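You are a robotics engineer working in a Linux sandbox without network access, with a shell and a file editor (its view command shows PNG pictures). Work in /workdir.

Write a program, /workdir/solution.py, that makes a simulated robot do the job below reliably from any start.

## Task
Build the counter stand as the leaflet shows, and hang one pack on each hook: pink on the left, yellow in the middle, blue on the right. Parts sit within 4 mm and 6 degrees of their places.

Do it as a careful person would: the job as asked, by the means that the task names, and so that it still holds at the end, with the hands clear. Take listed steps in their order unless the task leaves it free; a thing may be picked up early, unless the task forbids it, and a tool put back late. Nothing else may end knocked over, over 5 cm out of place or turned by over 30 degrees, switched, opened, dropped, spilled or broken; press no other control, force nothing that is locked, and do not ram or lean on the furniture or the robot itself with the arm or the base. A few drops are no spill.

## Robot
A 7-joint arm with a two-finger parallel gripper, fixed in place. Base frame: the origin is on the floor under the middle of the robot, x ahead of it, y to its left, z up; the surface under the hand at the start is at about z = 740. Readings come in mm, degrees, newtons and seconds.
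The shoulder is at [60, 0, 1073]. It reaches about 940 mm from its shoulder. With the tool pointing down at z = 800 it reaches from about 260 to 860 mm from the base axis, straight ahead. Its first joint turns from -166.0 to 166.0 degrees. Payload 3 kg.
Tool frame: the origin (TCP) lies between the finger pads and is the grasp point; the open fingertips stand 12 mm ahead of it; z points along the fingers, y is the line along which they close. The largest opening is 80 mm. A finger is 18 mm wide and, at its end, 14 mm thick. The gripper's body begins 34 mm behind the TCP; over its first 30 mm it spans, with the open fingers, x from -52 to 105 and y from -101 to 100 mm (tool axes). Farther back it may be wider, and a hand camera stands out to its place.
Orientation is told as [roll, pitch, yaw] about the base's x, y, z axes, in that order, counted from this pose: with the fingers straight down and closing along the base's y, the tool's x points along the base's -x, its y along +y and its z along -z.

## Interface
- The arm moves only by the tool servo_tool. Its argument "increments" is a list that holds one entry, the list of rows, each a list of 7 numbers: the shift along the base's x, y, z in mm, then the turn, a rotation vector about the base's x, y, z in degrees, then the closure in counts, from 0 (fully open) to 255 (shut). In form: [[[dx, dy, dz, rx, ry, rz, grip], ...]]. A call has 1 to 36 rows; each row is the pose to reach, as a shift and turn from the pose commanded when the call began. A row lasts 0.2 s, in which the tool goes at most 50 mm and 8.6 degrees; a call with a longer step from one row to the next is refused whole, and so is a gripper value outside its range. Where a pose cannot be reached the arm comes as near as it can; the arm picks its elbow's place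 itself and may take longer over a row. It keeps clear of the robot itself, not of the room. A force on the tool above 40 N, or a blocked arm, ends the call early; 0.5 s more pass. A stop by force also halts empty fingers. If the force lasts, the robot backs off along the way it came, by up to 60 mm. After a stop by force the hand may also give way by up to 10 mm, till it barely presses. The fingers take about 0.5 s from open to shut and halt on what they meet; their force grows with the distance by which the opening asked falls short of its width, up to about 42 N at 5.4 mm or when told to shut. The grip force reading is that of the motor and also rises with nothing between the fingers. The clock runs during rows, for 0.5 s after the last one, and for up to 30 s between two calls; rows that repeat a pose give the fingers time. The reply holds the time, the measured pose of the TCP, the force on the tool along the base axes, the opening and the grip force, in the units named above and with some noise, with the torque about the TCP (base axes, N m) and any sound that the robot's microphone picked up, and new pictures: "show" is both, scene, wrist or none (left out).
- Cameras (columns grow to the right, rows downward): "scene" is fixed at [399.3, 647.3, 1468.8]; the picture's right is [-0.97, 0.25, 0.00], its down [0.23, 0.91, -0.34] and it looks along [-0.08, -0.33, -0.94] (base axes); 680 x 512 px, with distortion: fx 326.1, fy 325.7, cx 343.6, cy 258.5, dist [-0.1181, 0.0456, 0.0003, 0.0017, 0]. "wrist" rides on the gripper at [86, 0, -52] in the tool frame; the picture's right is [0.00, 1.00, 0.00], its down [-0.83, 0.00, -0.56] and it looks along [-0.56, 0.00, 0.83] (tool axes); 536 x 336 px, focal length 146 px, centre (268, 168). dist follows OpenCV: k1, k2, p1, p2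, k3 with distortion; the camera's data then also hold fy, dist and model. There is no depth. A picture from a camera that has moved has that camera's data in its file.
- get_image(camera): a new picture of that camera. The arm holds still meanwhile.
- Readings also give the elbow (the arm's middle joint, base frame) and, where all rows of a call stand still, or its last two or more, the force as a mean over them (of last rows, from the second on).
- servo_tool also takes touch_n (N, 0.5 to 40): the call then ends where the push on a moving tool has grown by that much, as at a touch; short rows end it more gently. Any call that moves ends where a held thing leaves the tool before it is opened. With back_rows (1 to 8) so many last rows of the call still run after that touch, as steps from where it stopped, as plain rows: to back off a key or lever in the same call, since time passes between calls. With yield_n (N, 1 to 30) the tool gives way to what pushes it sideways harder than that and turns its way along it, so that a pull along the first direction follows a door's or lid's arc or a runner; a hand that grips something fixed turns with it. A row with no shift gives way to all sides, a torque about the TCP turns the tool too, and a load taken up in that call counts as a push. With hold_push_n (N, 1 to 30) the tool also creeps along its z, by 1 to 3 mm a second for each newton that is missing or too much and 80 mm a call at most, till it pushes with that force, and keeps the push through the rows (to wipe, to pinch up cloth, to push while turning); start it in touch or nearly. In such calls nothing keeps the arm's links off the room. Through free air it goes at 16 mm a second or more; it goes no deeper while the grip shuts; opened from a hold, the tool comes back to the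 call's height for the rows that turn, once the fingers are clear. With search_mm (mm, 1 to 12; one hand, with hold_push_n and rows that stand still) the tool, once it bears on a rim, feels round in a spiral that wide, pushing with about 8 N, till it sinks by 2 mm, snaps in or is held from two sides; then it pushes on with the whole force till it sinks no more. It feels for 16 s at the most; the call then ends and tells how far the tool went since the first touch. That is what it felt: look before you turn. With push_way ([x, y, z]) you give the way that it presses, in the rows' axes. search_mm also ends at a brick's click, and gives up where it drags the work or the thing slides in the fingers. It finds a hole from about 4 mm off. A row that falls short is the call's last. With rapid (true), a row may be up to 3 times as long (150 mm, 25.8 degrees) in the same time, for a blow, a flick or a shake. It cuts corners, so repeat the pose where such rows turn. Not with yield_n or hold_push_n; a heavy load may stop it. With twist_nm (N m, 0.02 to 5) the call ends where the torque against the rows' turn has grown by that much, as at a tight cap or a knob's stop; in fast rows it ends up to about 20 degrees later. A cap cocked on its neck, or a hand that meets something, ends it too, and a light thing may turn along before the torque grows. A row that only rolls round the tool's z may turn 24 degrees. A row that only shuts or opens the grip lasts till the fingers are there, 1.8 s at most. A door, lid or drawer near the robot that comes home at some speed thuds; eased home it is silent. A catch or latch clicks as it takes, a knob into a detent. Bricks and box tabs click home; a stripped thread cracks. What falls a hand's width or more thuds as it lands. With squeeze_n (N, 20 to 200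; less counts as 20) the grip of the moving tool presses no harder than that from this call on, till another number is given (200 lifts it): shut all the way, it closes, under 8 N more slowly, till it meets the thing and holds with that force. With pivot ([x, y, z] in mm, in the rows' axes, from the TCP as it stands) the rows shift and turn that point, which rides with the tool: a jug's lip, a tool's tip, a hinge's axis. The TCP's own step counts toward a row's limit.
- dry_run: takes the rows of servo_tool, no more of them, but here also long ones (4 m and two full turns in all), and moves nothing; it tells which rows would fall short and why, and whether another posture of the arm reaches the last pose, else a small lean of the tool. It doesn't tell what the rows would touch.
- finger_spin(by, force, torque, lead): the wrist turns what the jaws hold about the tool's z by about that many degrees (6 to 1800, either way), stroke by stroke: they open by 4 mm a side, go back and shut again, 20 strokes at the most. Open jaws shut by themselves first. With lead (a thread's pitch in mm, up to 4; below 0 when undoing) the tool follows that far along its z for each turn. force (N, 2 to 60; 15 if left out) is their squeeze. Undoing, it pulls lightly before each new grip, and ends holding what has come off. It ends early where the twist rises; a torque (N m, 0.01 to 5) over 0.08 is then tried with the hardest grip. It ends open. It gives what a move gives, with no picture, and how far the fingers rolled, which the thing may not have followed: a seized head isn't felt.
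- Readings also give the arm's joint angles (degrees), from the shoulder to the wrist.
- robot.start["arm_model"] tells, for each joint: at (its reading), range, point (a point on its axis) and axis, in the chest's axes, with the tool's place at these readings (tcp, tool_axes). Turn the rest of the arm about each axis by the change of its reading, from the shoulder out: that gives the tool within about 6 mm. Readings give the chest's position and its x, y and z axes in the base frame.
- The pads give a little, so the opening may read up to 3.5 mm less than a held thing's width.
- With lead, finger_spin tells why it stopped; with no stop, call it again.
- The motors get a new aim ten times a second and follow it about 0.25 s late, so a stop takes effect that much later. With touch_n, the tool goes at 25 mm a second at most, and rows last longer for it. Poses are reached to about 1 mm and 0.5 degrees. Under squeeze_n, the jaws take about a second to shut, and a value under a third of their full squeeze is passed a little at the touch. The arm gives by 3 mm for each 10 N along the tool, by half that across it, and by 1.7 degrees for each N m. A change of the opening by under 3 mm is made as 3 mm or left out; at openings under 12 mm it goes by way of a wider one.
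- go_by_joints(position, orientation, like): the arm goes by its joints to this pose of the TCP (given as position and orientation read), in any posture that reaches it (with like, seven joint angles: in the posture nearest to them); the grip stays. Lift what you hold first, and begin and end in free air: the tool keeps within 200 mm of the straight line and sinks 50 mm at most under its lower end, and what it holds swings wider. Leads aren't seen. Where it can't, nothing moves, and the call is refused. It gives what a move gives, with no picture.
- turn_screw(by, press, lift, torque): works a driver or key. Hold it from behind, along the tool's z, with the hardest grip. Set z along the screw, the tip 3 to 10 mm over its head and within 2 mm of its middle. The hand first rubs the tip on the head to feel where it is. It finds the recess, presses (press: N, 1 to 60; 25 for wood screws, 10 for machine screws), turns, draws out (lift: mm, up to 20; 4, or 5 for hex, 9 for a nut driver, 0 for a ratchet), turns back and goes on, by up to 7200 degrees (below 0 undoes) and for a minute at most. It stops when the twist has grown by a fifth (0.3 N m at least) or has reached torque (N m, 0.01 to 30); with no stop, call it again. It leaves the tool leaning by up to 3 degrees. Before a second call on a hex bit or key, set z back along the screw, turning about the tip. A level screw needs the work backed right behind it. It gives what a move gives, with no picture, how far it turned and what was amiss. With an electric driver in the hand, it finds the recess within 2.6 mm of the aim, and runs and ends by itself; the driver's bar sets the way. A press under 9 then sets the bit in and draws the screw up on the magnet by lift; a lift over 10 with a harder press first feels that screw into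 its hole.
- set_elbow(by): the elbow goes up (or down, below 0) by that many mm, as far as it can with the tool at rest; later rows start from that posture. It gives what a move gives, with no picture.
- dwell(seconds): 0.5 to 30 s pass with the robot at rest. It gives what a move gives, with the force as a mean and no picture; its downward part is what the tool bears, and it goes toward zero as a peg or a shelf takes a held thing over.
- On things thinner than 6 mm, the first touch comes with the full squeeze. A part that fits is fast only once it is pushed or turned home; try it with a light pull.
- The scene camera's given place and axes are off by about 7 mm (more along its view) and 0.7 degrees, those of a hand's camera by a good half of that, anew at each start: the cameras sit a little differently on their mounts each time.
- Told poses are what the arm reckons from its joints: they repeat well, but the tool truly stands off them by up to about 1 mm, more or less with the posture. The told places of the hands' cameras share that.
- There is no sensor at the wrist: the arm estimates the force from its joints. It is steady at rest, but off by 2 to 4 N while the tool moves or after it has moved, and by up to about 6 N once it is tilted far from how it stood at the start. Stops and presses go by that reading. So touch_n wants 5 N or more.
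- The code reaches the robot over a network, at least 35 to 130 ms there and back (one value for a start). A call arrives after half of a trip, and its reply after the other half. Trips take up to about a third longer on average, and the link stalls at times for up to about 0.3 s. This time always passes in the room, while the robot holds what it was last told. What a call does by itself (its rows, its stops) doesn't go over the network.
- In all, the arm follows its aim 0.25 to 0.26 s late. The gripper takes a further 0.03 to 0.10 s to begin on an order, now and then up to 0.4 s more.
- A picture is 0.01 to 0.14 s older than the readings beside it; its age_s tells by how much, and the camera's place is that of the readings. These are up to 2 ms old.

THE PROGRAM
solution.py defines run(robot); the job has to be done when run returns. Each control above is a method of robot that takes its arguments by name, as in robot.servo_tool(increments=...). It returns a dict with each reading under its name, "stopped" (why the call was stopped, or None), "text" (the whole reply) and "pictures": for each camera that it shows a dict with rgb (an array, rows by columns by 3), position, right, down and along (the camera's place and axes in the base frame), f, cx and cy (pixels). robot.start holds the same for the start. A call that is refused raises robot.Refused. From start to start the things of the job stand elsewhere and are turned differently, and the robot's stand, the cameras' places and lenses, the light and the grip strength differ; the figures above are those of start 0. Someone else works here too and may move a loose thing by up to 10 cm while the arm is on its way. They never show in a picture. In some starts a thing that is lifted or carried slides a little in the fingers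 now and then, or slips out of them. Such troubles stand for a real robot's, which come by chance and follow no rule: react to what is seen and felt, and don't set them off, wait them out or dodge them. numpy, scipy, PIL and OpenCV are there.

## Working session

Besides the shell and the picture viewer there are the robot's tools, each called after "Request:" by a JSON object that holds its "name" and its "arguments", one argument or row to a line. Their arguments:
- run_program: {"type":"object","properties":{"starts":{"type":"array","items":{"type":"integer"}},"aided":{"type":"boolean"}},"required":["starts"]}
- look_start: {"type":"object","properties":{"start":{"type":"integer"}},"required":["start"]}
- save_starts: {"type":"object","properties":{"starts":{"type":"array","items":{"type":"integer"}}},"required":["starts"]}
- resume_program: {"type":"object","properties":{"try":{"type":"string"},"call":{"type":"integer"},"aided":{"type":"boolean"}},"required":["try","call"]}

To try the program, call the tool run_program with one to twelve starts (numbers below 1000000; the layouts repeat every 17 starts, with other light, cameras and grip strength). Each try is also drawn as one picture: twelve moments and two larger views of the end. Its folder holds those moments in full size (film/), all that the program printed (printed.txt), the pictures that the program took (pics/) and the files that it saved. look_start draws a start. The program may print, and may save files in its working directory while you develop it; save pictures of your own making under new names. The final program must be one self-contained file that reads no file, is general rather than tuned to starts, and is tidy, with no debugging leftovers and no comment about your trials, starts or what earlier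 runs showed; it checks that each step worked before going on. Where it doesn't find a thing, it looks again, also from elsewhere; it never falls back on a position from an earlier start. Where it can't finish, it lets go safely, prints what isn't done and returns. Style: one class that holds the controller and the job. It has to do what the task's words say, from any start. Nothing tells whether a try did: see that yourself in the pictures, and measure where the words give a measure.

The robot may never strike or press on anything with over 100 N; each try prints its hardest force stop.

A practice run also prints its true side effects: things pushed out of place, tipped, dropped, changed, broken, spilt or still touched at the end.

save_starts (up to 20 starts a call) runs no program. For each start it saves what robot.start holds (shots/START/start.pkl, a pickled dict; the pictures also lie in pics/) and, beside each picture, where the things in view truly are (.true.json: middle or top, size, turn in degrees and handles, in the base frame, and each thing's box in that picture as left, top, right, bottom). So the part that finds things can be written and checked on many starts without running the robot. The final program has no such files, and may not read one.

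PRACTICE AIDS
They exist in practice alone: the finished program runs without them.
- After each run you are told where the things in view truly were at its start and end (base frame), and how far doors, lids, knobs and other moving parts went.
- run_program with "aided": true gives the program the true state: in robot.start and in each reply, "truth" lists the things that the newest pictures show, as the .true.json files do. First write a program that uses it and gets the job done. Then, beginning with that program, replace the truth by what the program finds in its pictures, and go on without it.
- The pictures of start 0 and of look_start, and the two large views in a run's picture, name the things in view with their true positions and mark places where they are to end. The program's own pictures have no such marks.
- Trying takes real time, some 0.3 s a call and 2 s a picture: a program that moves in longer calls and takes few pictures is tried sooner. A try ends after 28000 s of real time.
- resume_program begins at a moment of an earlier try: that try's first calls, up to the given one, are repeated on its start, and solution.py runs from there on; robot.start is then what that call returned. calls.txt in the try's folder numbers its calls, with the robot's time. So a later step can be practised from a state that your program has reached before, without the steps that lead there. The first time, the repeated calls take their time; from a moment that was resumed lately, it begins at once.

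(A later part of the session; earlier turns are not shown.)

```bash
cd /workdir/src; cat a_geometry* b_parts* b2_robot* b3_handling*
```

```text
"""Builds the counter stand and hangs the packs on its hooks.

Lengths are in mm, angles in degrees, poses are 4 x 4 matrices.  All work is done in the stand's
frame: its origin lies on the table midway between the sockets, x points to the back, y to the
left and z up.  A part's own frame has these axes when the part is in its place.
"""
import itertools
from functools import partial
from types import SimpleNamespace as Record

import cv2
import numpy as np
from numpy.linalg import inv, norm
from scipy.spatial import cKDTree
from scipy.spatial.transform import Rotation


def pose(x=0.0, y=0.0, z=0.0, rx=0.0, ry=0.0, rz=0.0):
    """A shift with turns about the fixed x, y and z axes, in that order."""
    result = np.eye(4)
    result[:3, :3] = Rotation.from_euler("xyz", [rx, ry, rz], degrees=True).as_matrix()
    result[:3, 3] = x, y, z
    return result


def shifts(points):
    """The poses that shift to these points without a turn."""
    result = np.tile(np.eye(4), points.shape[:-1] + (1, 1))
    result[..., :3, 3] = points
    return result


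def from_twist(twists):
    """The poses of one or many rows of a shift and a rotation vector."""
    twists = np.array(twists, float)
    result = shifts(twists[..., :3])
    result[..., :3, :3] = Rotation.from_rotvec(twists[..., 3:], degrees=True).as_matrix()
    return result


def from_lines(starts, ends, sideways):
    """Poses midway between points, with x along the line and y as near to sideways as can be."""
    x = (ends - starts) / norm(ends - starts, axis=-1, keepdims=True)
    z = np.cross(x, sideways)
    z /= norm(z, axis=-1, keepdims=True)
    result = shifts((starts + ends) / 2)
    result[..., :3, :3] = np.stack([x, np.cross(z, x), z], -1)
    return result


def difference(start, end):
    """The shift and rotation vector, in the outer frame, that lead from one pose to another."""
    turn = Rotation.from_matrix(end[..., :3, :3] @ start[..., :3, :3].swapaxes(-1, -2))
    return np.concatenate([end[..., :3, 3] - start[..., :3, 3], turn.as_rotvec(degrees=True)], -1)


def moved(start, step):
    """A pose after a shift and a turn about its own origin, both given in the outer frame."""
    result = from_twist(step)
    result[..., :3, :3] = result[..., :3, :3] @ start[:3, :3]
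    result[..., :3, 3] += start[:3, 3]
    return result


def around(goal, steps):
    """The poses that lie off a goal by these steps, taken along the outer frame's axes."""
    return moved(goal, difference(np.eye(4), np.array(steps)))


def heading(poses):
    """How far poses are turned about the vertical."""
    return np.degrees(np.arctan2(poses[..., 1, 0] - poses[..., 0, 1], poses[..., 0, 0] + poses[..., 1, 1]))


def interpolate(corners, shift, turn, pause=False):
    """Poses along straight legs, in steps no longer than given; a pause repeats each sharp corner."""
    poses, way = [corners[0]], np.zeros(3)
    for start, end in zip(corners, corners[1:]):
        leg = difference(start, end)
        count = int(np.ceil(max(norm(leg[:3]) / shift, norm(leg[3:]) / turn) - 0.01))
        if pause and count and norm(way) > 10 and way @ leg[:3] < 0.8 * norm(way) * norm(leg[:3]):
            poses.append(start)
        if count:
            poses.extend(moved(start, np.outer(np.arange(1, count + 1) / count, leg)))
            way = leg[:3] / count
    return np.array(poses)


def transform(poses, points):
    """Points in the outer frame of one pose or of each of many."""
    return points @ poses[..., :3, :3].swapaxes(-1, -2) + poses[..., None, :3, 3]


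def lattice(xs, ys, zs):
    return np.stack(np.meshgrid(xs, ys, zs, indexing="ij"), -1).reshape(-1, 3).astype(float)


def ramp(value, low, high):
    return np.clip((value - low) / (high - low), 0, 1)


def cramp(gap):
    """What it costs to work with so little room."""
    return np.maximum(10 - gap, 0) ** 2 / 8


def prism(profile, axis, low, high):
    """The corners of a convex profile drawn out along one axis."""
    count = len(profile)
    corners = np.empty((2 * count, 3))
    corners[:, [a for a in range(3) if a != axis]] = np.tile(profile, (2, 1))
    corners[:, axis] = np.repeat([low, high], count)
    return corners


def box(x0, x1, y0, y1, z0, z1):
    return prism([(x0, y0), (x1, y0), (x1, y1), (x0, y1)], 2, z0, z1)


def wall(outer, inner, low, top, lead, axis, start, end):
    """One side of a slot, with a lead-in at its upper inner edge."""
    profile = [(outer, low), (outer, top), (inner + np.sign(outer - inner) * lead, top),
               (inner, top - 1.6 * lead), (inner, low)]
    return prism(profile, axis, start, end)


def faces(corners):
    """Eight outward planes that bound a prism."""
    count = len(corners) // 2
    triples = [(0, 1, 2), (count, count + 1, count + 2)]
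    triples += [(i % count, (i + 1) % count, count + i % count) for i in range(6)]
    a, b, c = corners[np.array(triples).T]
    normals = np.cross(b - a, c - a)
    normals *= (np.sign((normals * (a - corners.mean(0))).sum(1)) / norm(normals, axis=1))[:, None]
    return np.c_[normals, -(normals * a).sum(1)]


def shape(*solids):
    """A body made of (colour, prism) pairs, with what vision and planning need to know of it."""
    corners = [solid for _, solid in solids]
    planes = np.array([faces(solid) for solid in corners])
    points, ways, shades = [], [], []
    for colour, solid in solids:
        count = len(solid) // 2
        for i in range(count):
            j = (i + 1) % count
            for a, b in solid[[[i, j], [count + i, count + j], [i, count + i]]]:
                length = norm(b - a)
                pieces = int(min(length / 2, 6 + length / 8))
                points += [a + (b - a) * (k + 0.5) / pieces for k in range(pieces)]
                ways += [(b - a) / length] * pieces
                shades += [colour] * pieces
    points, ways = np.array(points), np.array(ways)
    across = np.cross(ways, [0.31, 0.57, 0.76])
    across /= norm(across, axis=1, keepdims=True)
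    angles = (np.arange(24) * np.pi / 12 + 0.05)[:, None, None]
    ring = points + 0.15 * (np.cos(angles) * across + np.sin(angles) * np.cross(ways, across))
    buried = np.any([(ring @ p[:, :3].T + p[:, 3] < 0).all(-1) for p in planes], 0).sum(0)
    real = (buried != 12) & (buried < 23)
    low, high = (np.array([bound(solid, 0) for solid in corners]) for bound in (np.min, np.max))
    return Record(solids=solids, corners=np.vstack(corners), planes=planes, points=points[real], ways=ways[real],
                  shades=np.array(shades)[real], centres=(low + high) / 2, halves=(high - low) / 2,
                  middle=(low.min(0) + high.max(0)) / 2, size=high.max(0) - low.min(0),
                  colours=sorted({colour for colour, _ in solids} - {"clear"}))


def block(*bounds):
    """The shape of a plain obstacle."""
    return shape(("clear", box(*bounds)))


def point_gaps(offsets, halves):
    """How far points lie outside upright boxes, given from the boxes' centres."""
    return norm(np.maximum(np.abs(offsets) - halves, 0), axis=-1)


def box_gaps(offsets, axes, halves, upright_halves):
    """How far turned boxes are from upright ones at the least, by their separating axes."""
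    own = axes.swapaxes(1, 2)
    crossed = np.cross(own[:, :, None], np.eye(3)).reshape(-1, 9, 3)
    lengths = norm(crossed, axis=2, keepdims=True)
    crossed = np.where(lengths > 0.01, crossed / (lengths + 1e-9), own[:, :1])
    ways = np.concatenate([own, np.broadcast_to(np.eye(3), own.shape), crossed], 1)
    gaps = (np.abs(ways @ offsets[..., None]) - np.abs(ways @ axes) @ halves[..., None]
            - np.abs(ways) @ upright_halves[..., None])
    return gaps[..., 0].max(1)


def hidden(points, eye, body):
    """Whether a body stands between the eye and each point."""
    planes = body.shape.planes @ inv(body.pose)
    near = planes[..., :3] @ points.T + planes[..., 3:] + 0.05
    far = planes[..., :3] @ eye[:, None] + planes[..., 3:]
    with np.errstate(divide="ignore", invalid="ignore"):
        crossing = near / (near - far)
    enter = np.where(far < near, crossing, 0).max(1)
    leave = np.where(far >= near, crossing, 1).min(1)
    return (np.minimum(leave, 1) > np.maximum(enter, 0)).any(0)


def overlap(thing, other):
    """The share of a thing's edges that lie in or close by another thing."""
    points = transform(inv(other.pose) @ thing.pose, thing.shape.points)
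    outside = np.abs(points[:, None] - other.shape.centres) - other.shape.halves
    return np.mean(outside.max(2).min(1) < 6)


def separation(thing, poses, others):
    """The least gap between a thing at each of these poses and other things; below 0 they meet."""
    gaps, halves = np.zeros(len(poses)), thing.shape.halves
    for other in others:
        boxes = inv(other.pose) @ poses[:, None] @ shifts(thing.shape.centres)
        offsets = boxes[:, :, None, :3, 3] - other.shape.centres
        step, part, solid = np.nonzero(point_gaps(offsets, other.shape.halves) < norm(halves, axis=1)[:, None])
        np.minimum.at(gaps, step, box_gaps(offsets[step, part, solid], boxes[step, part, :3, :3], halves[part],
                                           other.shape.halves[solid]))
    return gaps


def top_over(thing, spot):
    """The highest point of a thing over a spot inside it."""
    line = transform(thing.pose, spot[None]) + lattice(0, 0, range(100))
    gaps = point_gaps(transform(inv(thing.pose), line)[:, None] - thing.shape.centres, thing.shape.halves)
    return line[np.flatnonzero(gaps.min(1) < 0.5)[-1]]


def middle_of(thing):
    return thing.pose @ shifts(thing.shape.middle)


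def levelled(thing):
    """The pose of a long thing once it has rolled onto its nearest face."""
    axis = thing.shape.size.argmax()
    _, first, second = np.roll(thing.pose[2, :3], -axis)
    roll = (np.degrees(np.arctan2(second, first)) + 45) % 90 - 45
    return middle_of(thing) @ from_twist(roll * np.eye(6)[3 + axis]) @ shifts(-thing.shape.middle)


QUARTER_TURNS = from_twist(np.pad(Rotation.create_group("O").as_rotvec(degrees=True), ((0, 0), (3, 0))))

SIDES = (1, -1)

# The stand's measures.
POST_Y = 140.0
SOCKET_FLOOR = 14.3
CRADLE_FLOORS = (91.5, 213.5)
CRADLE_X = -12.3
SLOT_FLOOR = 264.3
POST_LENGTH = 284.5
CHANNEL_X = -99.0
CHANNEL_FLOOR = 16.0
NOTCHES = {"pink": 85.0, "yellow": 0.0, "blue": -85.0}
BAR_HEIGHT = 22.0
NOTCH_FLOOR = 17.0
HOOK_DROOP = -2.0
ARM_TOP = -14.2
PACK_X = -34.0
HOLE = (72.0, 84.3)
HEADER_TAB = 8.0


def base_shape():
    solids = [("white", box(-109.8, 39.3, -164.5, 164.5, 2.3, 12.6))]
    for s in SIDES:
        solids.append(("dark", wall(CHANNEL_X + 5.8 * s, CHANNEL_X + 2 * s, 12.6, 24.2, 1, 1, -124.7, 124.7)))
        solids.append(("dark", box(CHANNEL_X - 2, CHANNEL_X + 2, 121.8 * s, 124.7 * s, 12.6, 24.2)))
        for y in (POST_Y, -POST_Y):
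            solids.append(("white", wall(12.2 * s, 8.2 * s, 12.6, 47.2, 1.5, 1, y - 14.2, y + 14.2)))
            solids.append(("white", wall(y + 14.2 * s, y + 10.2 * s, 12.6, 47.2, 1.5, 0, -8.2, 8.2)))
    return shape(*solids)


def upright_shape():
    solids = [("white", box(-8, 8, -10, 10, 0, SLOT_FLOOR))]
    solids += [("white", wall(8 * s, 2 * s, SLOT_FLOOR, POST_LENGTH, 2.9, 1, -10, 10)) for s in SIDES]
    for z in CRADLE_FLOORS:
        solids.append(("dark", box(-20.5, -8, -10, 10, z - 7, z)))
        solids.append(("dark", wall(-20.5, -16.5, z, z + 16.5, 1.6, 1, -10, 10)))
    return shape(*solids)


def bar_shape():
    profile = [(-4, 0), (4, 0), (4, 14.8), (2.6, NOTCH_FLOOR), (-2.6, NOTCH_FLOOR), (-4, 14.8)]
    solids = [prism(profile, 1, -150.7, 150.7)]
    for s in SIDES:
        solids.append(box(-7.9, 7.9, 150.7 * s, 157 * s, 0, BAR_HEIGHT))
        solids.append(wall(150.7 * s, 94.5 * s, 1, BAR_HEIGHT, 1.9, 0, -4, 4))
        land = [(9.5, 1), (75.5, 1), (75.5, 19), (73.6, BAR_HEIGHT), (11.4, BAR_HEIGHT), (9.5, 19)]
        solids.append(prism(np.array(land) * (s, 1), 0, -4, 4))
    return shape(*[("orange", solid) for solid in solids])


def hook_shape():
    tip = [(-54.1, ARM_TOP), (-54.1, ARM_TOP - 2.9), (-60.8, -12.4), (-60.8, -11.4)]
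    solids = [box(-7.7, 7.4, -8.7, 8.7, 0, 18.8), box(-7.7, -4.1, -8.7, 8.7, -17.5, 0),
              box(4.1, 7.4, -8.7, 8.7, -10.7, 0), box(-54.1, -7.7, -4.1, 4.1, ARM_TOP - 2.9, ARM_TOP),
              prism(tip, 1, -4.1, 4.1)]
    return shape(*[("dark", solid) for solid in solids])


def pack_shape(colour):
    spans = [(-32, 32, 0, HOLE[0]), (-32, -10, *HOLE), (10, 32, *HOLE), (-32, 32, HOLE[1], 91)]
    return shape(*[(colour, box(-1.1, 1.1, *span)) for span in spans], ("clear", box(-7, 7, -25, 25, 13, 55)))


def header_shape():
    tab = [(-128, HEADER_TAB), (-128, 4), (-124, 0), (124, 0), (128, 4), (128, HEADER_TAB)]
    return shape(("purple", box(-1.5, 1.5, -154, 154, HEADER_TAB, 68)), ("purple", prism(tab, 0, -1.5, 1.5)))


def card_marks(colour, half_length, rows, top, blanks):
    """The marks of a long card; its blanks, in the print or in notches, tell which way up it is."""
    along = np.linspace(4 - half_length, half_length - 4, 11)
    around = np.vstack([lattice(0, (half_length + 7, -half_length - 7), np.linspace(*rows, 3)),
                        lattice(0, along[::3], (-7, top + 7))])
    return [(colour, lattice(0, along, rows), 0.9), (colour, around, -0.7), (colour, blanks, -0.4),
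            (colour, blanks * (1, 1, -1) + (0, 0, top), 0.4)]


def pack_kind(colour):
    face = np.vstack([lattice(0, (-28, -16, 16, 28), (61, 74, 87)), lattice(0, (-29, 29), (20, 40))])
    around = np.vstack([lattice(0, (-39, 39), (40, 64, 86)), lattice(0, (-24, 0, 24), 98)])
    return Record(shape=pack_shape(colour), key=(0, 0, 63), cell=4, rest=pose(z=8), two_faced=True,
                  marks=[(colour, face, 1), (colour, around, -0.7)])


BASE_RIM = np.vstack([lattice((-124, 53), np.linspace(-150, 150, 5), 6), lattice((-95, -55, -15), (-178, 178), 6)])

# For each kind of thing: its shape; a key point that shows its first colour and the grid on which
# that point is sought; how it stands in its holder; whether it is the same after half a turn; and
# marks, groups of points that do (weight above 0) or do not (below 0) show a colour.
KINDS = {
    "base": Record(
        shape=base_shape(), key=(-35, 0, 12), cell=12, rest=pose(), two_faced=False,
        marks=[("bright", lattice((-80, -50, -22, 30), np.linspace(-155, 155, 6), 12), 1.6),
               ("bright", lattice(CHANNEL_X, np.linspace(-115, 115, 9), 22), -0.6),
               ("bright", BASE_RIM, -0.7), ("white", BASE_RIM, -0.3), ("dark", BASE_RIM, -1.2)]),
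    "leaflet": Record(
        shape=shape(("white", box(-1, 1, -215, 215, 0, 298))), key=(0, 0, 8), cell=8, rest=pose(ry=30),
        two_faced=False,
        marks=[("white", np.vstack([lattice(0, np.linspace(-205, 205, 9), 7), lattice(0, (-207, 207), (35, 70))]), 1),
               ("white", np.vstack([lattice(0, np.linspace(-205, 205, 9), -9), lattice(0, (-226, 226), (10, 40))]), -1)]),
    "upright": Record(
        shape=upright_shape(), key=(-16, 0, 96), cell=4, rest=pose(z=8), two_faced=False,
        marks=[("dark", lattice(-17, (-5, 5), (90, 102, 212, 224)), 0.6),
               ("white", lattice(0, (-5, 5), (55, 70, 140, 160, 180, 255, 275)), 0.4),
               ("dark", lattice(-17, (-19, 19), (96, 218)), -0.3),
               ("dark", lattice(-12, 0, (68, 126, 190, 248)), -0.3)]),
    "bar": Record(
        shape=bar_shape(), key=(0, 0, 9), cell=4, rest=pose(z=4), two_faced=True,
        marks=[("orange", lattice(0, np.linspace(-152, 152, 17), 10), 1),
               ("orange", lattice((-3, 3), (-165, 165), (7, 15)), -0.3),
               ("orange", np.vstack([lattice((-16, 16), (-120, -40, 40, 120), 10),
                                     lattice(0, (-120, 120), (-10, 32))]), -0.3)]),
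    "strip": Record(
        shape=shape(("yellow", box(-1.5, 1.5, -120, 120, 0, 35))), key=(0, 0, 29), cell=4, rest=pose(z=8),
        two_faced=True, marks=card_marks("yellow", 120, (5, 32), 35, lattice(0, np.linspace(-62, 62, 16), (24, 27)))),
    "header": Record(
        shape=header_shape(), key=(0, 0, 58), cell=5, rest=pose(z=8), two_faced=True,
        marks=card_marks("purple", 154, (14, 62), 68, lattice(0, (-148, -136, 136, 148), 3))),
    "hook": Record(
        shape=hook_shape(), key=(0, 0, 9), cell=3, rest=pose(z=40, ry=HOOK_DROOP), two_faced=False,
        marks=[("dark", np.vstack([lattice((-4, 4), (-5, 5), (4, 15)), lattice(-6, (-5, 5), -10)]), 0.5),
               ("dark", lattice(np.linspace(-18, -55, 6), 0, -15.5), 0.5),
               ("dark", np.vstack([lattice((-30, -50), (-11, 11), -15.5), [(-70, 0, -14), (-35, 0, 2), (-35, 0, -30)],
                                   [(0, 18, 12), (0, -18, 12), (17, 0, 12), (0, 0, 29)]]), -0.6)]),
    **{colour: pack_kind(colour) for colour in NOTCHES},
}



# What holds a part that stands ready, in that part's frame.
HOLDERS = {"upright": block(-13, 13, -15, 15, -8, 29), "hook": block(-4, 4, -20, 20, -40, 0),
           **dict.fromkeys(NOTCHES, block(-6, 6, -38, 38, -8, 12))}


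def new_thing(name, place, views=(), body=None):
    """A thing is sure while its pose is known, and astray once it has left where it stood ready."""
    kind = KINDS.get(name)
    return Record(name=name, kind=kind, shape=body or kind.shape, pose=place, origin=place, views=list(views), score=0,
                  sure=True, astray=False)

# The tool with its fingers straight down and its camera towards -x.
DOWN = np.diag([-1.0, 1.0, -1.0, 1.0])

# The shut hand in the tool's frame: its body, its fingers and what stands out above them.
FINGER = [box(-9, 9, 0, 15, -6, 12), box(-10, 10, 3, 21, -14, -6), box(-10.5, 10.5, 7, 26, -34, -14)]
HAND = np.array([box(-21, 21, -101, 101, -62, -34), *(solid * (1, s, 1) for s in SIDES for solid in FINGER),
                 box(-31, 31, -101, 101, -105, -55), box(-52, -28, -16, 16, -92, -45), box(72, 105, -15, 15, -80, -42),
                 box(28, 72, -15, 15, -100, -60), box(-25, 25, -100, 105, -145, -105)])
HAND_SIDES = np.array([0, 1, 1, 1, -1, -1, -1, 0, 0, 0, 0, 0])
HAND_HALVES = np.ptp(HAND, axis=1) / 2

# Balls that cover the arm: sideways, lengthways and radius on the forearm, from the wrist; and
# outwards, along the tool and radius on the wrist.
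FOREARM = np.array([(55, 0, 55), (80, 0, 50), (90, -55, 40), (85, -95, 36), (70, -135, 38), (45, -180, 48),
                    (0, -220, 60), (0, -300, 60), (0, -380, 62)])
WRIST = np.array([(0, 0, 52), (44, 0, 50), (88, -35, 48), (88, 10, 48), (88, 55, 47), (88, 85, 45)])
TRUNK = block(-200, 110, -110, 110, -900, 100)
SCENE_CAMERA = block(-45, 45, -45, 45, -25, 300)

# The joints keep off a stretched elbow, a straight wrist and an elbow swung far out.
EASY_LOW = (-180, -180, -100, 36, -180, 0, -360)
EASY_HIGH = (180, 180, 100, 180, 180, 180, 360)
EASE_PER_DEGREE = np.array([1, 1, 0.5, 0.7, 1, 0.8, 1])

# A gap that is wide enough, the height of the holders' plates, and that of all that may lie unseen.
ROOMY = 20.0
PLATES = 8.0
CLUTTER = 42.0


def hand_solids(openings):
    """The corners of the hand's boxes at one opening or at each of many."""
    return HAND + np.multiply.outer(openings, HAND_SIDES)[..., None, None] * (0, 0.5, 0)


# A grasp: the tool's pose in the part's frame, the part's width there, how much deeper the fingers
# feel for the surface under a thin part, and how little the grasp is liked.
GRASP = np.dtype([("pose", float, (4, 4)), ("width", float), ("sink", float), ("cost", float)])


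def usual_grasps(width, headings, spots, pitches):
    """Grasps from above at spots given as (towards the camera, up); the first spot and pitch are the best."""
    return [(pose(rz=yaw) @ pose(x=-spot[0], z=spot[1], ry=pitch) @ DOWN, width, 0,
             abs(pitch - pitches[0]) / 12 + norm(np.subtract(spot, spots[0]) / (20, 5)))
            for yaw, spot, pitch in itertools.product(headings, spots, pitches)]


def other_grasps(body, cores):
    """Grasps on a part's cores from all sides, as far as the hand keeps clear of the rest of it."""
    grasps = []
    for core, turn, offset, pitch, deep in itertools.product(cores, QUARTER_TURNS, OFFSETS, PITCHES, (True, False)):
        length, width, depth = np.abs(np.ptp(core, axis=0) @ turn[:3, :3])
        thin, flush = depth < 5 and width > 20, abs(body.size @ turn[:3, 2]) < 5
        if width > 70 or abs(offset) > max(length / 2 - 6, 0) or flush and pitch or depth < 15 and not deep:
            continue
        reach = -1.5 if thin else np.clip(depth - 1.5, 6.5, 16) - 4 * (not deep)
        cos, sin = np.cos(np.radians(pitch)), abs(np.sin(np.radians(pitch)))
        pad = reach - depth / 2 - 9 * (cos + sin)
        tool = shifts(core.mean(0)) @ turn @ pose(x=offset, z=pad, ry=pitch) @ pose(z=-3)
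        centres = transform(tool, hand_solids(width + 6).mean(1))
        part, solid = np.indices((len(HAND), len(body.centres))).reshape(2, -1)
        gaps = box_gaps(centres[part] - body.centres[solid], np.tile(tool[:3, :3], (len(part), 1, 1)),
                        HAND_HALVES[part], body.halves[solid])
        if gaps.min() > 2:
            cost = 6 + abs(pitch) / (6 if thin else 15) + np.hypot(offset, pad) / 20 + 5 * (not deep)
            grasps.append((tool, width, thin * 10 / cos, cost))
    return grasps


def slot_tries(slack, last_slack):
    """Shifts with which a part is tried in a slot, each with how far short of its place it may seem to stop."""
    nudges = [(0, 0), (0, 0), (1.5, 0), (-1.5, 0), (0, 2), (0, -2), (0, 6), (0, -6)]
    return [(x, y, 0, slack) for x, y in nudges] + [(0, 0, 0, last_slack)]


def handling(name, spare, usual, entry, tries, cores, rolls=(0,), rests=(), perches=()):
    """How a kind of part is taken and put.

    The fingers open by a spare width to take it, and a roll tips the hand away from a neighbour.  The
    entry is the way into its place, as poses in the frame of that place.  To be taken anew, it is
    set down on the table in one of its rests, or on top of an upright in one of its perches.  To be
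    dragged, it is pressed at one of its spots.
    """
    grasps = np.rec.array(usual + other_grasps(KINDS[name].shape, cores), GRASP)
    spots = [core.mean(0) + offset * np.eye(3)[np.ptp(core, axis=0).argmax()]
             for core in cores for offset in OFFSETS if abs(offset) < np.ptp(core, axis=0).max() / 2 - 6]
    return Record(spare=spare, usual=grasps[:len(usual)], grasps=grasps, entry=entry, tries=tries, rolls=rolls,
                  rests=rests, perches=perches, spots=spots)


def flat(height, middle):
    """The poses of a part that lies on either face, with its middle over the origin."""
    return [pose(z=height, ry=90 * s) @ pose(z=-middle) for s in SIDES]


ACROSS = (90, -90)
LEANS = (0, -12, 12, -24, 24, -6, 6, -16, 16, -19, 20, 30, 36)
ROLLS = (0, -6, 6, -11, 11, -17, 17)
OFFSETS = (0, -25, 25, -45, 45, -60, 60, -110, 110)
PITCHES = (0, -22, 22, -45, 45)
HOOK_ON_BACK = pose(z=7.4, ry=90) @ pose(z=-3)
HANDLING = {
    "upright": handling(
        "upright", 24, usual_grasps(20, (0,), [(0, 264)], (-25, -15, -35, 0)), [pose(z=58), pose(z=-4.5)],
        slot_tries(5, 12), [box(-8, 8, -10, 10, 0, POST_LENGTH)],
        rests=[pose(), flat(8, 142)[0], *(pose(z=10, rx=90 * s) @ pose(z=-142) for s in SIDES)]),
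    "strip": handling(
        "strip", 11, usual_grasps(3, ACROSS, [(30, 31), (30, 35), (30, 39)], LEANS[:3]), [pose(z=40), pose(z=-3)],
        slot_tries(5, 16), [box(-1.5, 1.5, -120, 120, 0, 35)], ROLLS, [pose()], flat(1.5, 17.5)),
    "bar": handling(
        "bar", 16, usual_grasps(8, ACROSS, [(0, 15), *itertools.product((22, -22, 55, -55), (18, 24.5))], LEANS[:5]),
        [pose(-25, 3, 29), pose(-4, 3, 23, rz=-1.5), pose(-4, -1.5, 23, rz=-1.5), pose(0.3, -1.5, 23), pose(0.3, 0, 19),
         pose(z=-4)], slot_tries(3, 7),
        [box(-4, 4, near * s, far * s, 0, BAR_HEIGHT) for s in SIDES for near, far in ((9.5, 75.5), (95, 130))],
        ROLLS, [pose()], flat(4, 10)),
    "hook": handling(
        "hook", 16, usual_grasps(15.1, ACROSS, [(0, 14)], LEANS),
        [pose(-2, 0, 42), pose(-2, 0, 13), pose(0.3, 0, 13), pose(z=-3)], slot_tries(3.5, 4.5),
        [box(-7.7, 7.4, -8.7, 8.7, 0, 18.8), box(-48, -32, -4.1, 4.1, ARM_TOP - 2.9, ARM_TOP)], perches=[HOOK_ON_BACK],
        rests=[pose(z=17.5), HOOK_ON_BACK, pose(z=8.7, rx=90), pose(z=8.7, rx=-90)]),
    "header": handling(
        "header", 17, usual_grasps(3, ACROSS, [(0, 56), (30, 56)], LEANS[:5]),
        [pose(z=50, ry=2.5), pose(z=-4, ry=2.5)], slot_tries(13, 17), [box(-1.5, 1.5, -124, 124, 0, 68)],
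        rests=[pose()], perches=flat(1.5, 35)),
    **dict.fromkeys(NOTCHES, handling(
        "pink", 11, usual_grasps(2.2, ACROSS, [(-21, 92.5)], LEANS[:7]),
        [pose(x=-42, z=32), pose(x=-40, z=6), pose(z=6), pose(z=0.7)],
        [(0, y, z, 15) for y, z in ((0, 0), (0, 4), (0, -4), (0, 8), (5, 1), (-5, 1))],
        [box(-1.1, 1.1, -32, 32, 0, 91)], perches=flat(7, 37))),
}
SET_DOWN = [pose(z=40), pose(z=7), pose(z=-5)]
BACK = pose(z=-52)
LEVEL = 0.15
LIFT = pose(z=52)
SLIDES = np.arange(-1.0, 20)

# Poses of the tool whose shut fingertips touch the origin, and shifts by which a part may be dragged.
PRESSES = np.array([pose(ry=pitch, rz=yaw) @ DOWN @ pose(x=9 * np.sign(pitch), z=-12)
                    for yaw in range(0, 360, 30) for pitch in (0, 15, -15, 30, 45, 60)])
DRAGS = np.array([pose(rz=yaw)[:3, 0] * length for yaw in range(0, 360, 30) for length in (20, 45, 80, 130)])
STRAINED = 17.0
HOPELESS = 45.0


def grasps_for(thing):
    """A part's grasps; to pinch a card that lies aslant, both fingers come down to its lower edge."""
    grasps = HANDLING[thing.name].grasps.copy()
    for grasp, flip in itertools.product(grasps, (0, 180) if abs(thing.pose[2, 0]) > 0.87 else ()):
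        at = thing.pose @ pose(rz=flip)
        tips = at @ grasp.pose @ pose(z=12)
        if grasp.sink and tips[2, 2] < 0:
            across = tips[:3, 1]
            turn = np.degrees(np.cross(across, across * (1, 1, 0)))
            grasp.pose = inv(at) @ moved(tips, np.r_[0, 0, -abs(across[2]) * grasp.width / 2, turn]) @ pose(z=-12)
    return grasps


def opening_for(thing, width, roll=0):
    return np.minimum(width + HANDLING[thing.name].spare + abs(roll) / 5, 80)


COUNTS = {"leaflet": 1, "header": 1, "strip": 1, "bar": 2, "upright": 2, "pink": 2, "yellow": 2, "blue": 2, "hook": 6}
SPREADS = {"base": (8, 8, 0, 0, 0, 3), "leaflet": (8, 8, 4, 0, 0, 3), "bar": (4, 8, 5, 1.5, 0, 3),
           "strip": (4, 8, 4, 0.5, 3, 3), "header": (4, 8, 4, 0.5, 2, 3)}
CLEAR_SCORE = 0.65
FAIR_SCORE = 0.38
LEAST_MATCH = 0.22
TRIES = 16
MOVES = 110

TABLE_HEIGHT = 740.0
TABLE = np.array([(-300, 330), (-560, 640)])
MAP_CELL = 10
PARKING = (-200, 0)
SEARCH_SPOTS = [(-100, 300), (-100, 0), (-130, -300), (120, -300), (120, 0), (0, 500), (-50, -480)]


def stations(*rows):
    """Poses of the tool from rows of (x, y, z, pitch, yaw)."""
    return np.array([pose(x, y, z, ry=pitch, rz=yaw) @ DOWN for x, y, z, pitch, yaw in rows])


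# The line, in the tool's frame, along which its camera sees best; and poses from which it looks.
SIGHT = np.array([-0.34, 0, 0.94])
OVERVIEW = stations((-170, -330, 345, 0, 0), (-150, -110, 345, 0, -40), (-130, 130, 345, 0, 40), (-150, 390, 345, 0, 0))
BASE_VIEWS = stations((-60, 40, 120, 0, 80), (-10, 0, 150, -20, 30), (-90, 0, 130, 22, 0), (-60, -20, 120, 0, -80))
STOCK_VIEWS = stations((-190, -230, 220, -10, -25), (-190, -410, 220, -10, 15))
POST_VIEWS = stations((-90, 70, 280, -8, 0), (-90, -70, 280, -8, 0))
FRONT_VIEWS = stations((-170, 60, 230, -25, 0), (-170, -60, 300, -25, 0))
HOME = pose(-150, 0, 400) @ DOWN


class StandBuilder:
    """Finds the parts with the cameras, and puts them together in the leaflet's order.

    A step that goes wrong raises RuntimeError, and is tried again from what the cameras then show.
    """

    def __init__(self, robot):
        self.robot, self.reply = robot, robot.start
        model, chest = self.reply["arm_model"], np.array(self.reply["chest position"])
        tool = pose(*(chest + model["tcp"]))
        tool[:3, :3] = Rotation.from_matrix(np.transpose(model["tool_axes"])).as_matrix()
        low, high = np.transpose(model["range"])
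        self.arm = Record(zero=np.array(model["at"]), points=chest + model["point"], tool=tool,
                          axes=model["axis"] / norm(model["axis"], axis=1, keepdims=True),
                          low=np.maximum(low, EASY_LOW), high=np.minimum(high, EASY_HIGH))
        self.scene_camera = self.reply["pictures"]["scene"]["position"]
        self.frame = pose(z=TABLE_HEIGHT)
        self.mount, self.eye = None, np.eye(4)
        self.white, self.table_tint, self.hand_rim = np.ones(3, np.float32), np.full(3, 9.0), 31
        self.room = np.zeros(np.ptp(TABLE, axis=1) // MAP_CELL)
        self.random = np.random.default_rng(0)
        self.things, self.snags, self.dragged, self.places = [], [], [], self._places()
        self.opening, self.held, self.held_width, self.grip = 80.0, None, 0.0, np.eye(4)
        self.hand = None
        self.mishap, self.inspected = None, False
```

```bash
cd /workdir/src; cat c_vision*
```

```text
    # ------------------------------------------------------------------ pictures

    def _view(self, reply, camera="wrist"):
        """A picture with its camera's told pose in the robot's frame."""
        picture = reply["pictures"][camera]
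        told = np.eye(4)
        axes = np.column_stack([picture[name] for name in ("right", "down", "along")])
        told[:3, :3] = Rotation.from_matrix(axes).as_matrix()
        told[:3, 3] = picture["position"]
        tool = self._tool_in_robot(self.reply)
        if camera == "wrist":
            self.mount = inv(tool) @ told if self.mount is None else self.mount
            told = tool @ self.mount
        view = Record(rgb=np.asarray(picture["rgb"]), told=told, on_hand=camera == "wrist", colours=None,
                      focal=np.array([picture["f"], picture.get("fy", picture["f"])]),
                      centre=np.array([picture["cx"], picture["cy"]]) - 0.5, dist=picture.get("dist"),
                      tool=tool, opening=self.reply["opening"])
        self._aim(view)
        return view

    def _aim(self, view):
        """Sets a view's pose in the stand's frame and blanks what the hand covers in it."""
        view.pose = inv(self.frame) @ view.told @ (self.eye if view.on_hand else np.eye(4))
        view.blank = np.zeros(view.rgb.shape[:2], np.uint8)
        if view.on_hand:
            tool = inv(self.frame) @ view.tool
            for corners in hand_solids(view.opening)[:7]:
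                self._paint(view.blank, view, transform(tool, corners))
            view.blank = cv2.dilate(view.blank, np.ones((self.hand_rim, self.hand_rim), np.uint8))

    @staticmethod
    def _project(view, points):
        """The pixels of points, and whether they fall into the picture."""
        local = (points - view.pose[:3, 3]) @ view.pose[:3, :3]
        flat = local[..., :2] / np.maximum(local[..., 2:], 1)
        seen = local[..., 2] > 12
        if view.dist is not None:
            k1, k2, p1, p2, k3 = view.dist
            x, y = flat[..., 0], flat[..., 1]
            r2 = x * x + y * y
            gain = 1 + r2 * (k1 + r2 * (k2 + r2 * k3))
            flat = np.stack([x * gain + 2 * p1 * x * y + p2 * (r2 + 2 * x * x),
                             y * gain + 2 * p2 * x * y + p1 * (r2 + 2 * y * y)], -1)
            seen &= r2 < 3
        pixels = flat * view.focal + view.centre
        height, width = view.rgb.shape[:2]
        u, v = pixels[..., 0], pixels[..., 1]
        return pixels, seen & (u > 2) & (u < width - 3) & (v > 2) & (v < height - 3)

    def _paint(self, mask, view, corners, value=1):
        if ((corners - view.pose[:3, 3]) @ view.pose[:3, 2]).min() > 5:
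            pixels = np.clip(self._project(view, corners)[0], -5000, 5000)
            cv2.fillConvexPoly(mask, cv2.convexHull(np.round(pixels).astype(np.int32)), value)

    def _shade(self, points, views):
        """The median colour in which the views show these points."""
        shades = []
        for view in views:
            pixels, seen = self._project(view, points)
            shades.extend(view.rgb[tuple(pixels[seen, ::-1].astype(int).T)])
        return (np.median(shades, 0) + 4).astype(np.float32)

    def _colours(self, view):
        """How much each pixel looks like each of the colours that matter."""
        if view.colours is None:
            smooth = cv2.GaussianBlur(view.rgb.astype(np.float32), (0, 0), 0.6)
            level = (smooth + 4) / (self.white if view.on_hand else np.ones(3, np.float32))
            red, blue = np.log(level[..., 0] / level[..., 1]), np.log(level[..., 2] / level[..., 1])
            light = level.max(2) / np.percentile(level.max(2)[view.blank == 0], 80)
            tint = np.hypot(red, 0.7 * blue)
            table = ramp(np.hypot(red - self.table_tint[0], blue - self.table_tint[2]) / norm(self.table_tint), 0.6, 0.35)
            view.colours = {
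                "table": table,
                "bright": ramp(level.min(2), 0, np.percentile(level.min(2), 99)) * ramp(tint, 0.6, 0.15),
                "white": ramp(tint, 0.26, 0.15) * ramp(light, 0.5, 0.8) * (1 - table),
                "dark": ramp(tint * ramp(light, -0.1, 0.35), 0.3, 0.18) * ramp(light, 0.68, 0.45),
                "orange": ramp(red, 0.34, 0.5) * ramp(blue, -0.05, -0.2),
                "purple": ramp(red, 0.05, 0.18) * ramp(blue - red, 0, 0.15),
                "yellow": ramp(-blue - 1.5 * np.maximum(red, 0), 0.2, 0.5),
                "pink": ramp(red, 0.08, 0.22) * ramp(blue, -0.12, 0) * ramp(red - blue, 0, 0.1),
                "blue": ramp(blue, 0.08, 0.17) * ramp(red, -0.04, -0.13) * ramp(light, 0.3, 0.45) * (1 - table),
            }
        return view.colours

    def _others(self, thing=None):
        """The things whose places are known, but for one."""
        return [other for other in self.things if other.sure and other is not thing]

    def _depths(self, view, things):
        """How far from the camera each pixel shows one of these things."""
        depths = np.full(view.blank.shape, np.inf)
        for thing in things:
            for (shade, corners), planes in zip(thing.shape.solids, thing.shape.planes @ inv(thing.pose) @ view.pose):
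                mask, front = np.zeros_like(view.blank), planes[planes[:, 3] > 0]
                self._paint(mask, view, transform(thing.pose, corners))
                if shade != "clear" and len(front) and mask.any():
                    pixels = cv2.findNonZero(mask)[:, 0]
                    slopes = (pixels - view.centre) / view.focal @ front[:, :2].T + front[:, 2]
                    spots = pixels[:, 1], pixels[:, 0]
                    depths[spots] = np.minimum(depths[spots], (front[:, 3] / np.maximum(-slopes, 1e-3)).max(1))
        return depths

    def _layers(self, views, others):
        """For each view the depth of known things, and the colours less what these and the hand account for."""
        layers = []
        for view in views:
            layers.append({"depth": self._depths(view, others) + 3})
            for colour in self._colours(view):
                known = np.zeros_like(view.blank)
                for thing in others:
                    for shade, corners in thing.shape.solids:
                        if shade == colour:
                            self._paint(known, view, transform(thing.pose, corners))
                blank = view.blank | cv2.dilate(known, np.ones((3, 3), np.uint8))
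                layers[-1][colour] = np.where(blank, -1, self._colours(view)[colour])
        return layers

    def _share(self, colour, points, views, layers):
        """The mean of a colour over groups of points and the views that show them, near ones first."""
        total, count = 0, 0.08 * points.shape[-2]
        for view, layer in zip(views, layers):
            pixels, seen = self._project(view, points)
            pixels = np.where(seen[..., None], pixels + 0.5, 0).astype(int)
            spots = pixels[..., 1], pixels[..., 0]
            behind = (points - view.pose[:3, 3]) @ view.pose[:3, 2] > layer["depth"][spots]
            values = np.where(behind, -1, layer[colour][spots])
            nearness = (2.5 * view.focal[0] / norm(points[..., :1, :] - view.pose[:3, 3], axis=-1)) ** 2 * seen
            total = total + (nearness * np.maximum(values, 0)).sum(-1)
            count = count + (nearness * np.where(values < 0, 0.4, 1)).sum(-1)
        return total / count

    def _support(self, kind, poses, views, layers):
        """How well the colours bear out a thing at each of these poses, up to about 1."""
        scores = []
        for batch in np.array_split(poses, 1 + len(poses) // 5000):
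            sunk = -(batch[:, 2, :3] @ kind.shape.corners.T).min(1) - batch[:, 2, 3]
            scores.append(sum(weight * self._share(colour, transform(batch, points), views, layers)
                              for colour, points, weight in kind.marks) - np.maximum(sunk - 2, 0) / 40)
        return np.concatenate(scores)

    def _climb(self, kind, start, pivot, spread, views, layers):
        """Improves a pose by its colours, with random steps in the frame of a pivot."""
        mean, spread = np.zeros(6), np.array(spread, float)
        scale = spread + 1e-6
        for _ in range(7):
            steps = mean + spread * self.random.standard_normal((200, 6))
            scores = self._support(kind, pivot @ from_twist(steps) @ inv(pivot) @ start, views, layers)
            best = steps[np.argsort(0.002 * ((steps / scale) ** 2).sum(1) - scores)[:25]]
            mean, spread = best.mean(0), 0.7 * best.std(0) + 0.3 * spread
        return pivot @ from_twist(mean) @ inv(pivot) @ start

    def _contrast(self, thing, views, layers):
        """How much more of its colours lie inside a thing's outline than around it, up to 1."""
        colours = thing.shape.colours
        sums = np.zeros((len(colours), 2, 2))
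        for view, layer in zip(views, layers):
            labels, behind = np.zeros_like(view.blank), self._depths(view, [thing]) > layer["depth"]
            for shade, corners in thing.shape.solids:
                self._paint(labels, view, transform(thing.pose, corners), (*colours, "clear").index(shade) + 1)
            for k, colour in enumerate(colours):
                inside = (labels == k + 1).astype(np.uint8)
                wide, close = (cv2.dilate(inside, np.ones((size, size), np.uint8)) for size in (9, 3))
                shown = np.where(behind & (inside > 0), -1, layer[colour])
                for side, region in enumerate((inside > 0, (wide > close) & (labels <= len(colours)))):
                    values = shown[region]
                    sums[k, side] += values[values > 0].sum(), (values >= 0).sum() + 0.3 * (values < 0).sum()
        means = sums[..., 0] / (sums[..., 1] + 10)
        return float(np.mean(means[:, 0] - means[:, 1]))

    def _standing_seeds(self, kind, views, layers, area):
        """Poses in which a thing may stand ready within an area."""
        key = transform(kind.rest, np.array([kind.key], float))[0]
        spots = lattice(*(np.arange(low, high, kind.cell) for low, high in area), key[2])
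        shares = self._share(kind.marks[0][0], spots[:, None], views, layers)
        spots, shares = spots[shares > 0.2], shares[shares > 0.2]
        ring = 8 * kind.cell * lattice(SIDES, SIDES, 0)
        order = np.argsort(0.7 * self._share(kind.marks[0][0], spots[:, None] + ring, views, layers) - shares)
        turns = np.array([pose(rz=yaw) @ pose(*-key) @ kind.rest for yaw in range(0, 360, 6)])
        return (shifts(spots[order[:6000 // len(views)]])[:, None] @ turns).reshape(-1, 4, 4)

    def _cloud(self, colour, reach, views, layers):
        """Points within reach of a support that show a colour from all sides, in small patches as in large ones."""
        points = []
        for view, layer in zip(views, layers):
            patches = (layer[colour] > 0.5).astype(np.float32)
            odds = (patches / (cv2.blur(patches, (31, 31)) + 0.05)).ravel().astype(float) + 1e-9
            rows, columns = np.unravel_index(self.random.choice(odds.size, 12000, p=odds / odds.sum()), patches.shape)
            rays = np.c_[(np.c_[columns, rows] - view.centre) / view.focal, np.ones(len(rows))] @ view.pose[:3, :3].T
            drops = view.pose[2, 3] - 320 * self.random.random(len(rays)) ** 3
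            points.append(view.pose[:3, 3] + rays * (drops / np.maximum(-rays[:, 2], 0.01))[:, None])
        points = np.concatenate(points)
        points = points[((points[:, :2] > TABLE[:, 0]) & (points[:, :2] < TABLE[:, 1])).all(1)]
        props = cKDTree(np.vstack([transform(thing.pose, thing.shape.points[::4]) for thing in self._others()]))
        points = np.vstack([points[np.minimum(points[:, 2] - 20, props.query(points)[0]) < reach], np.zeros(3)])
        shares = self._share(colour, points[:, None], views, layers)
        witnesses = sum(self._project(view, points)[1] for view in views)
        odds = np.where(witnesses > 1, shares ** 5, 0) + 1e-12
        return points[self.random.choice(len(points), 1200, p=odds / odds.sum())]

    def _fallen_seeds(self, kind, views, layers):
        """Poses of any tilt that bring pairs of a thing's marks onto pairs of points of their colour."""
        seeds = []
        for colour in kind.shape.colours:
            marks = np.vstack([points for shade, points, weight in kind.marks if shade == colour and weight > 0])
            cloud = self._cloud(colour, 0.8 * kind.shape.size.max(), views, layers)
            own, seen = (points[self.random.integers(len(points), size=(2, 600000))] for points in (marks, cloud))
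            spans = norm(own[0] - own[1], axis=1), norm(seen[0] - seen[1], axis=1)
            pairs = np.flatnonzero((np.abs(spans[0] - spans[1]) < 3) & (spans[0] > kind.shape.size.max() / 4))[:12000]
            ups = QUARTER_TURNS[self.random.integers(24, size=len(pairs)), :3, 2]
            ups = ups + self.random.standard_normal(ups.shape) * self.random.choice((0.02, 0.5), (len(ups), 1))
            seeds.append(from_lines(*seen[:, pairs], (1e-6, 0, 1)) @ inv(from_lines(*own[:, pairs], ups)))
        return np.concatenate(seeds)

    def _weigh(self, name, start, spread, views, layers):
        """A thing that is fitted to the edges from a pose, with its score; none is scored where one is known."""
        thing = new_thing(name, start, views)
        self._fit(thing, views, middle_of(thing), np.add(spread, 0.3))
        if all(overlap(thing, other) < 0.7 for other in self._others() if other.name == name):
            support = self._support(thing.kind, thing.pose[None], views, layers)[0]
            thing.score = (support + self._match(thing, views) + 2 * self._contrast(thing, views, layers)) / 4
        return thing

    def _refine(self, name, seeds, count, spread, views, layers):
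        """Things fitted from the best supported of the seeds that differ."""
        kind, guesses = KINDS[name], []
        if not len(seeds):
            return guesses
        scores = self._support(kind, seeds, views, layers)
        pivots = seeds @ shifts(kind.shape.middle)
        while len(guesses) < count and scores.max() > 0.15:
            best = scores.argmax()
            found = self._climb(kind, seeds[best], pivots[best], spread, views, layers)
            thing = self._weigh(name, found, spread, views, layers)
            if thing.score:
                guesses.append(thing)
            likeness = (seeds[:, :3, :3] * seeds[best, :3, :3]).sum(1)
            if kind.two_faced:
                likeness[:, :2] = np.abs(likeness[:, :2])
            scores[(likeness.sum(1) > 2.7) & (norm(pivots - pivots[best], axis=(1, 2)) < 5 * kind.cell)] = -1
            scores -= 0.01
        return guesses

    @staticmethod
    def _best_apart(guesses):
        """The guesses in the order of their scores, less those that overlap a better one."""
        found = []
        for thing in sorted(guesses, key=lambda guess: -guess.score):
            if all(overlap(thing, other) < 0.25 for other in found):
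                found.append(thing)
        return found

    def _find_standing(self, name, views, area, count=1):
        """The likeliest things of a kind that stand ready and are not known yet."""
        layers = self._layers(views, self._others())
        seeds = self._standing_seeds(KINDS[name], views, layers, area)
        spread = SPREADS.get(name, (3, 3, 1, 0, 0, 4))
        return self._best_apart(self._refine(name, seeds, 3 * count + 2, spread, views, layers))[:count]

    def _find_fallen(self, name, views, guess, likely):
        """The likeliest things of a kind that are not known yet; they may lie in any way, but some poses are likely."""
        if len(views) < 2:
            return []
        kind = KINDS[name]
        layers = self._layers(views, self._others())
        levers = np.sqrt((kind.shape.size ** 2).sum() - kind.shape.size ** 2) / 2
        spread = np.r_[5, 5, 5, np.minimum(np.degrees(7 / levers), 14)]
        guesses = [self._weigh(name, start, spread / 3, views, layers) for start in likely]
        for thing in guesses:
            thing.score *= 1.2
        guesses += self._refine(name, guess[None], 1, spread / 3, views, layers)
        guesses += self._refine(name, self._fallen_seeds(kind, views, layers), 8, spread, views, layers)
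        for best in self._best_apart(guesses)[:1]:
            turned = middle_of(best) @ QUARTER_TURNS @ shifts(-kind.shape.middle)
            guesses += self._refine(name, turned, 8, spread, views, layers)
        for thing in self._best_apart(guesses)[:2] if name in ("bar", "upright") else ():
            guesses.append(self._weigh(name, levelled(thing), spread / 6, views, layers))
            guesses[-1].score += 0.03
        for thing in guesses if name in ("strip", "header") else ():
            both = np.array([thing.pose, middle_of(thing) @ pose(rx=180) @ shifts(-kind.shape.middle)])
            thing.pose = both[self._support(kind, both, views, layers).argmax()]
        return self._best_apart(guesses)

    # ------------------------------------------------------------------ edges

    def _outline(self, thing, view):
        """Those of a thing's edge points that a view shows, and the edges' normals in the picture."""
        points = transform(thing.pose, thing.shape.points)
        pixels, seen = self._project(view, points)
        ahead = self._project(view, points + 0.5 * thing.shape.ways @ thing.pose[:3, :3].T)[0] - pixels
        index = np.flatnonzero(seen & (norm(ahead, axis=1) > 0.08))
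        if thing is not self.held:
            index = index[view.blank[pixels[index, 1].astype(int), pixels[index, 0].astype(int)] == 0]
        for body in (thing, *([self.hand] if thing is self.held else self._others(thing))):
            index = index[~hidden(points[index], view.pose[:3, 3], body)]
        normals = ahead[index, ::-1] * (-1, 1) / norm(ahead[index], axis=1, keepdims=True)
        return index, pixels[index], normals

    @staticmethod
    def _edges(view, pixels, normals, reach):
        """How far along each normal the nearest clear edge lies, and how strong it is."""
        offsets = np.arange(-reach - 1.5, reach + 1.51, 0.5)
        image, profile = view.rgb.astype(np.float32), 0
        for side in (-1, 0, 1):
            line = pixels[:, None] + offsets[:, None] * normals[:, None] + side * normals[:, None, ::-1] * (-1, 1)
            profile = profile + cv2.remap(image, line.astype(np.float32), None, cv2.INTER_CUBIC,
                                          borderMode=cv2.BORDER_REPLICATE) / 3
        slope = norm(profile[:, 2:] - profile[:, :-2], axis=2)
        before, at, after, offsets = slope[:, :-2], slope[:, 1:-1], slope[:, 2:], offsets[2:-2]
        merit = ((at >= before) & (at > after) & (at > 4)) * np.sqrt(at) * np.exp(-(offsets / reach) ** 2)
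        peak = np.arange(len(merit)), merit.argmax(1)
        before, at, after = before[peak], at[peak], after[peak]
        fine = np.clip(0.5 * (before - after) / (before - 2 * at + after - 1e-9), -1, 1)
        return offsets[peak[1]] + 0.5 * fine, at * (merit[peak] > 0)

    def _match(self, thing, views):
        """The share of a thing's edges that the views show in its colours; a half if it is out of sight."""
        hits = {colour: [0.5] * 6 for colour in thing.shape.colours}
        for view in views:
            index, pixels, normals = self._outline(thing, view)
            if len(index):
                offsets, strengths = self._edges(view, pixels, normals, 1.5)
                spots = tuple(np.round(pixels[:, ::-1]).astype(int).T)
                for colour in hits:
                    own = cv2.dilate(self._colours(view)[colour], np.ones((5, 5), np.uint8))[spots]
                    hits[colour].extend((own * (np.abs(offsets) < 0.9) * (strengths > 0))[thing.shape.shades[index] == colour])
        return np.mean([np.mean(values) for values in hits.values()])

    def _agreement(self, thing, view, way):
        """How clearly a view shows those of a thing's edges that tell how far it lies along a way."""
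        index, pixels, normals = self._outline(thing, view)
        if not len(index):
            return 0
        flow = self._project(view, transform(thing.pose, thing.shape.points[index]) + way)[0] - pixels
        weights = np.minimum(np.abs((flow * normals).sum(1)), 1.5)
        weights[thing.shape.shades[index] == "clear"] *= 0.3
        offsets, strengths = self._edges(view, pixels, normals, 2.5)
        return np.average(np.minimum(strengths / 60, 1) * np.exp(-(offsets / 1.3) ** 2), weights=weights + 1e-9)

    def _fit(self, thing, views, pivot, spread, reaches=(3, 2, 1.5, 1.5), calibrate=False):
        """Moves a thing's pose onto the edges in the views.

        The spread says how far the thing may be off in the pivot's frame.  To calibrate is to
        correct the place of the hand's camera along with it.
        """
        start, eye, state = inv(pivot) @ thing.pose, self.eye, np.zeros(12)
        stiffness = np.r_[spread, [8, 8, 8, 1, 1, 1] if calibrate else np.full(6, 1e-3)] ** -2.0
        for reach in reaches:
            rows, misses, weights = [], [], []
            for view in views:
                index, pixels, normals = self._outline(thing, view)
                if not len(index):
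                    continue
                offsets, strengths = self._edges(view, pixels, normals, reach)
                points = transform(thing.pose, thing.shape.points[index])
                local = transform(inv(view.pose), points)
                pull = normals * view.focal / local[:, 2:]
                pull = np.c_[pull, -(pull * local[:, :2]).sum(1) / local[:, 2]]
                push = pull @ view.pose[:3, :3].T @ pivot[:3, :3]
                lever = transform(inv(pivot), points) - state[:3]
                rows.append(np.c_[push, np.radians(np.cross(lever, push)), -pull, -np.radians(np.cross(local, pull))])
                misses.append(offsets)
                weights.append(np.minimum(strengths / 25, 1))
            if not rows:
                return
            rows, misses, weights = map(np.concatenate, (rows, misses, weights))
            step = np.zeros(12)
            for _ in range(8):
                trust = weights / (1 + (4 * (misses - rows @ step) / reach) ** 2)
                step = np.linalg.solve(rows.T @ (rows * trust[:, None]) + np.diag(stiffness),
                                       rows.T @ (trust * misses) - stiffness * state)
            state += step
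            thing.pose = pivot @ from_twist(state[:6]) @ start
            if calibrate:
                self.eye = eye @ from_twist(state[6:])
                for view in views:
                    self._aim(view)
```

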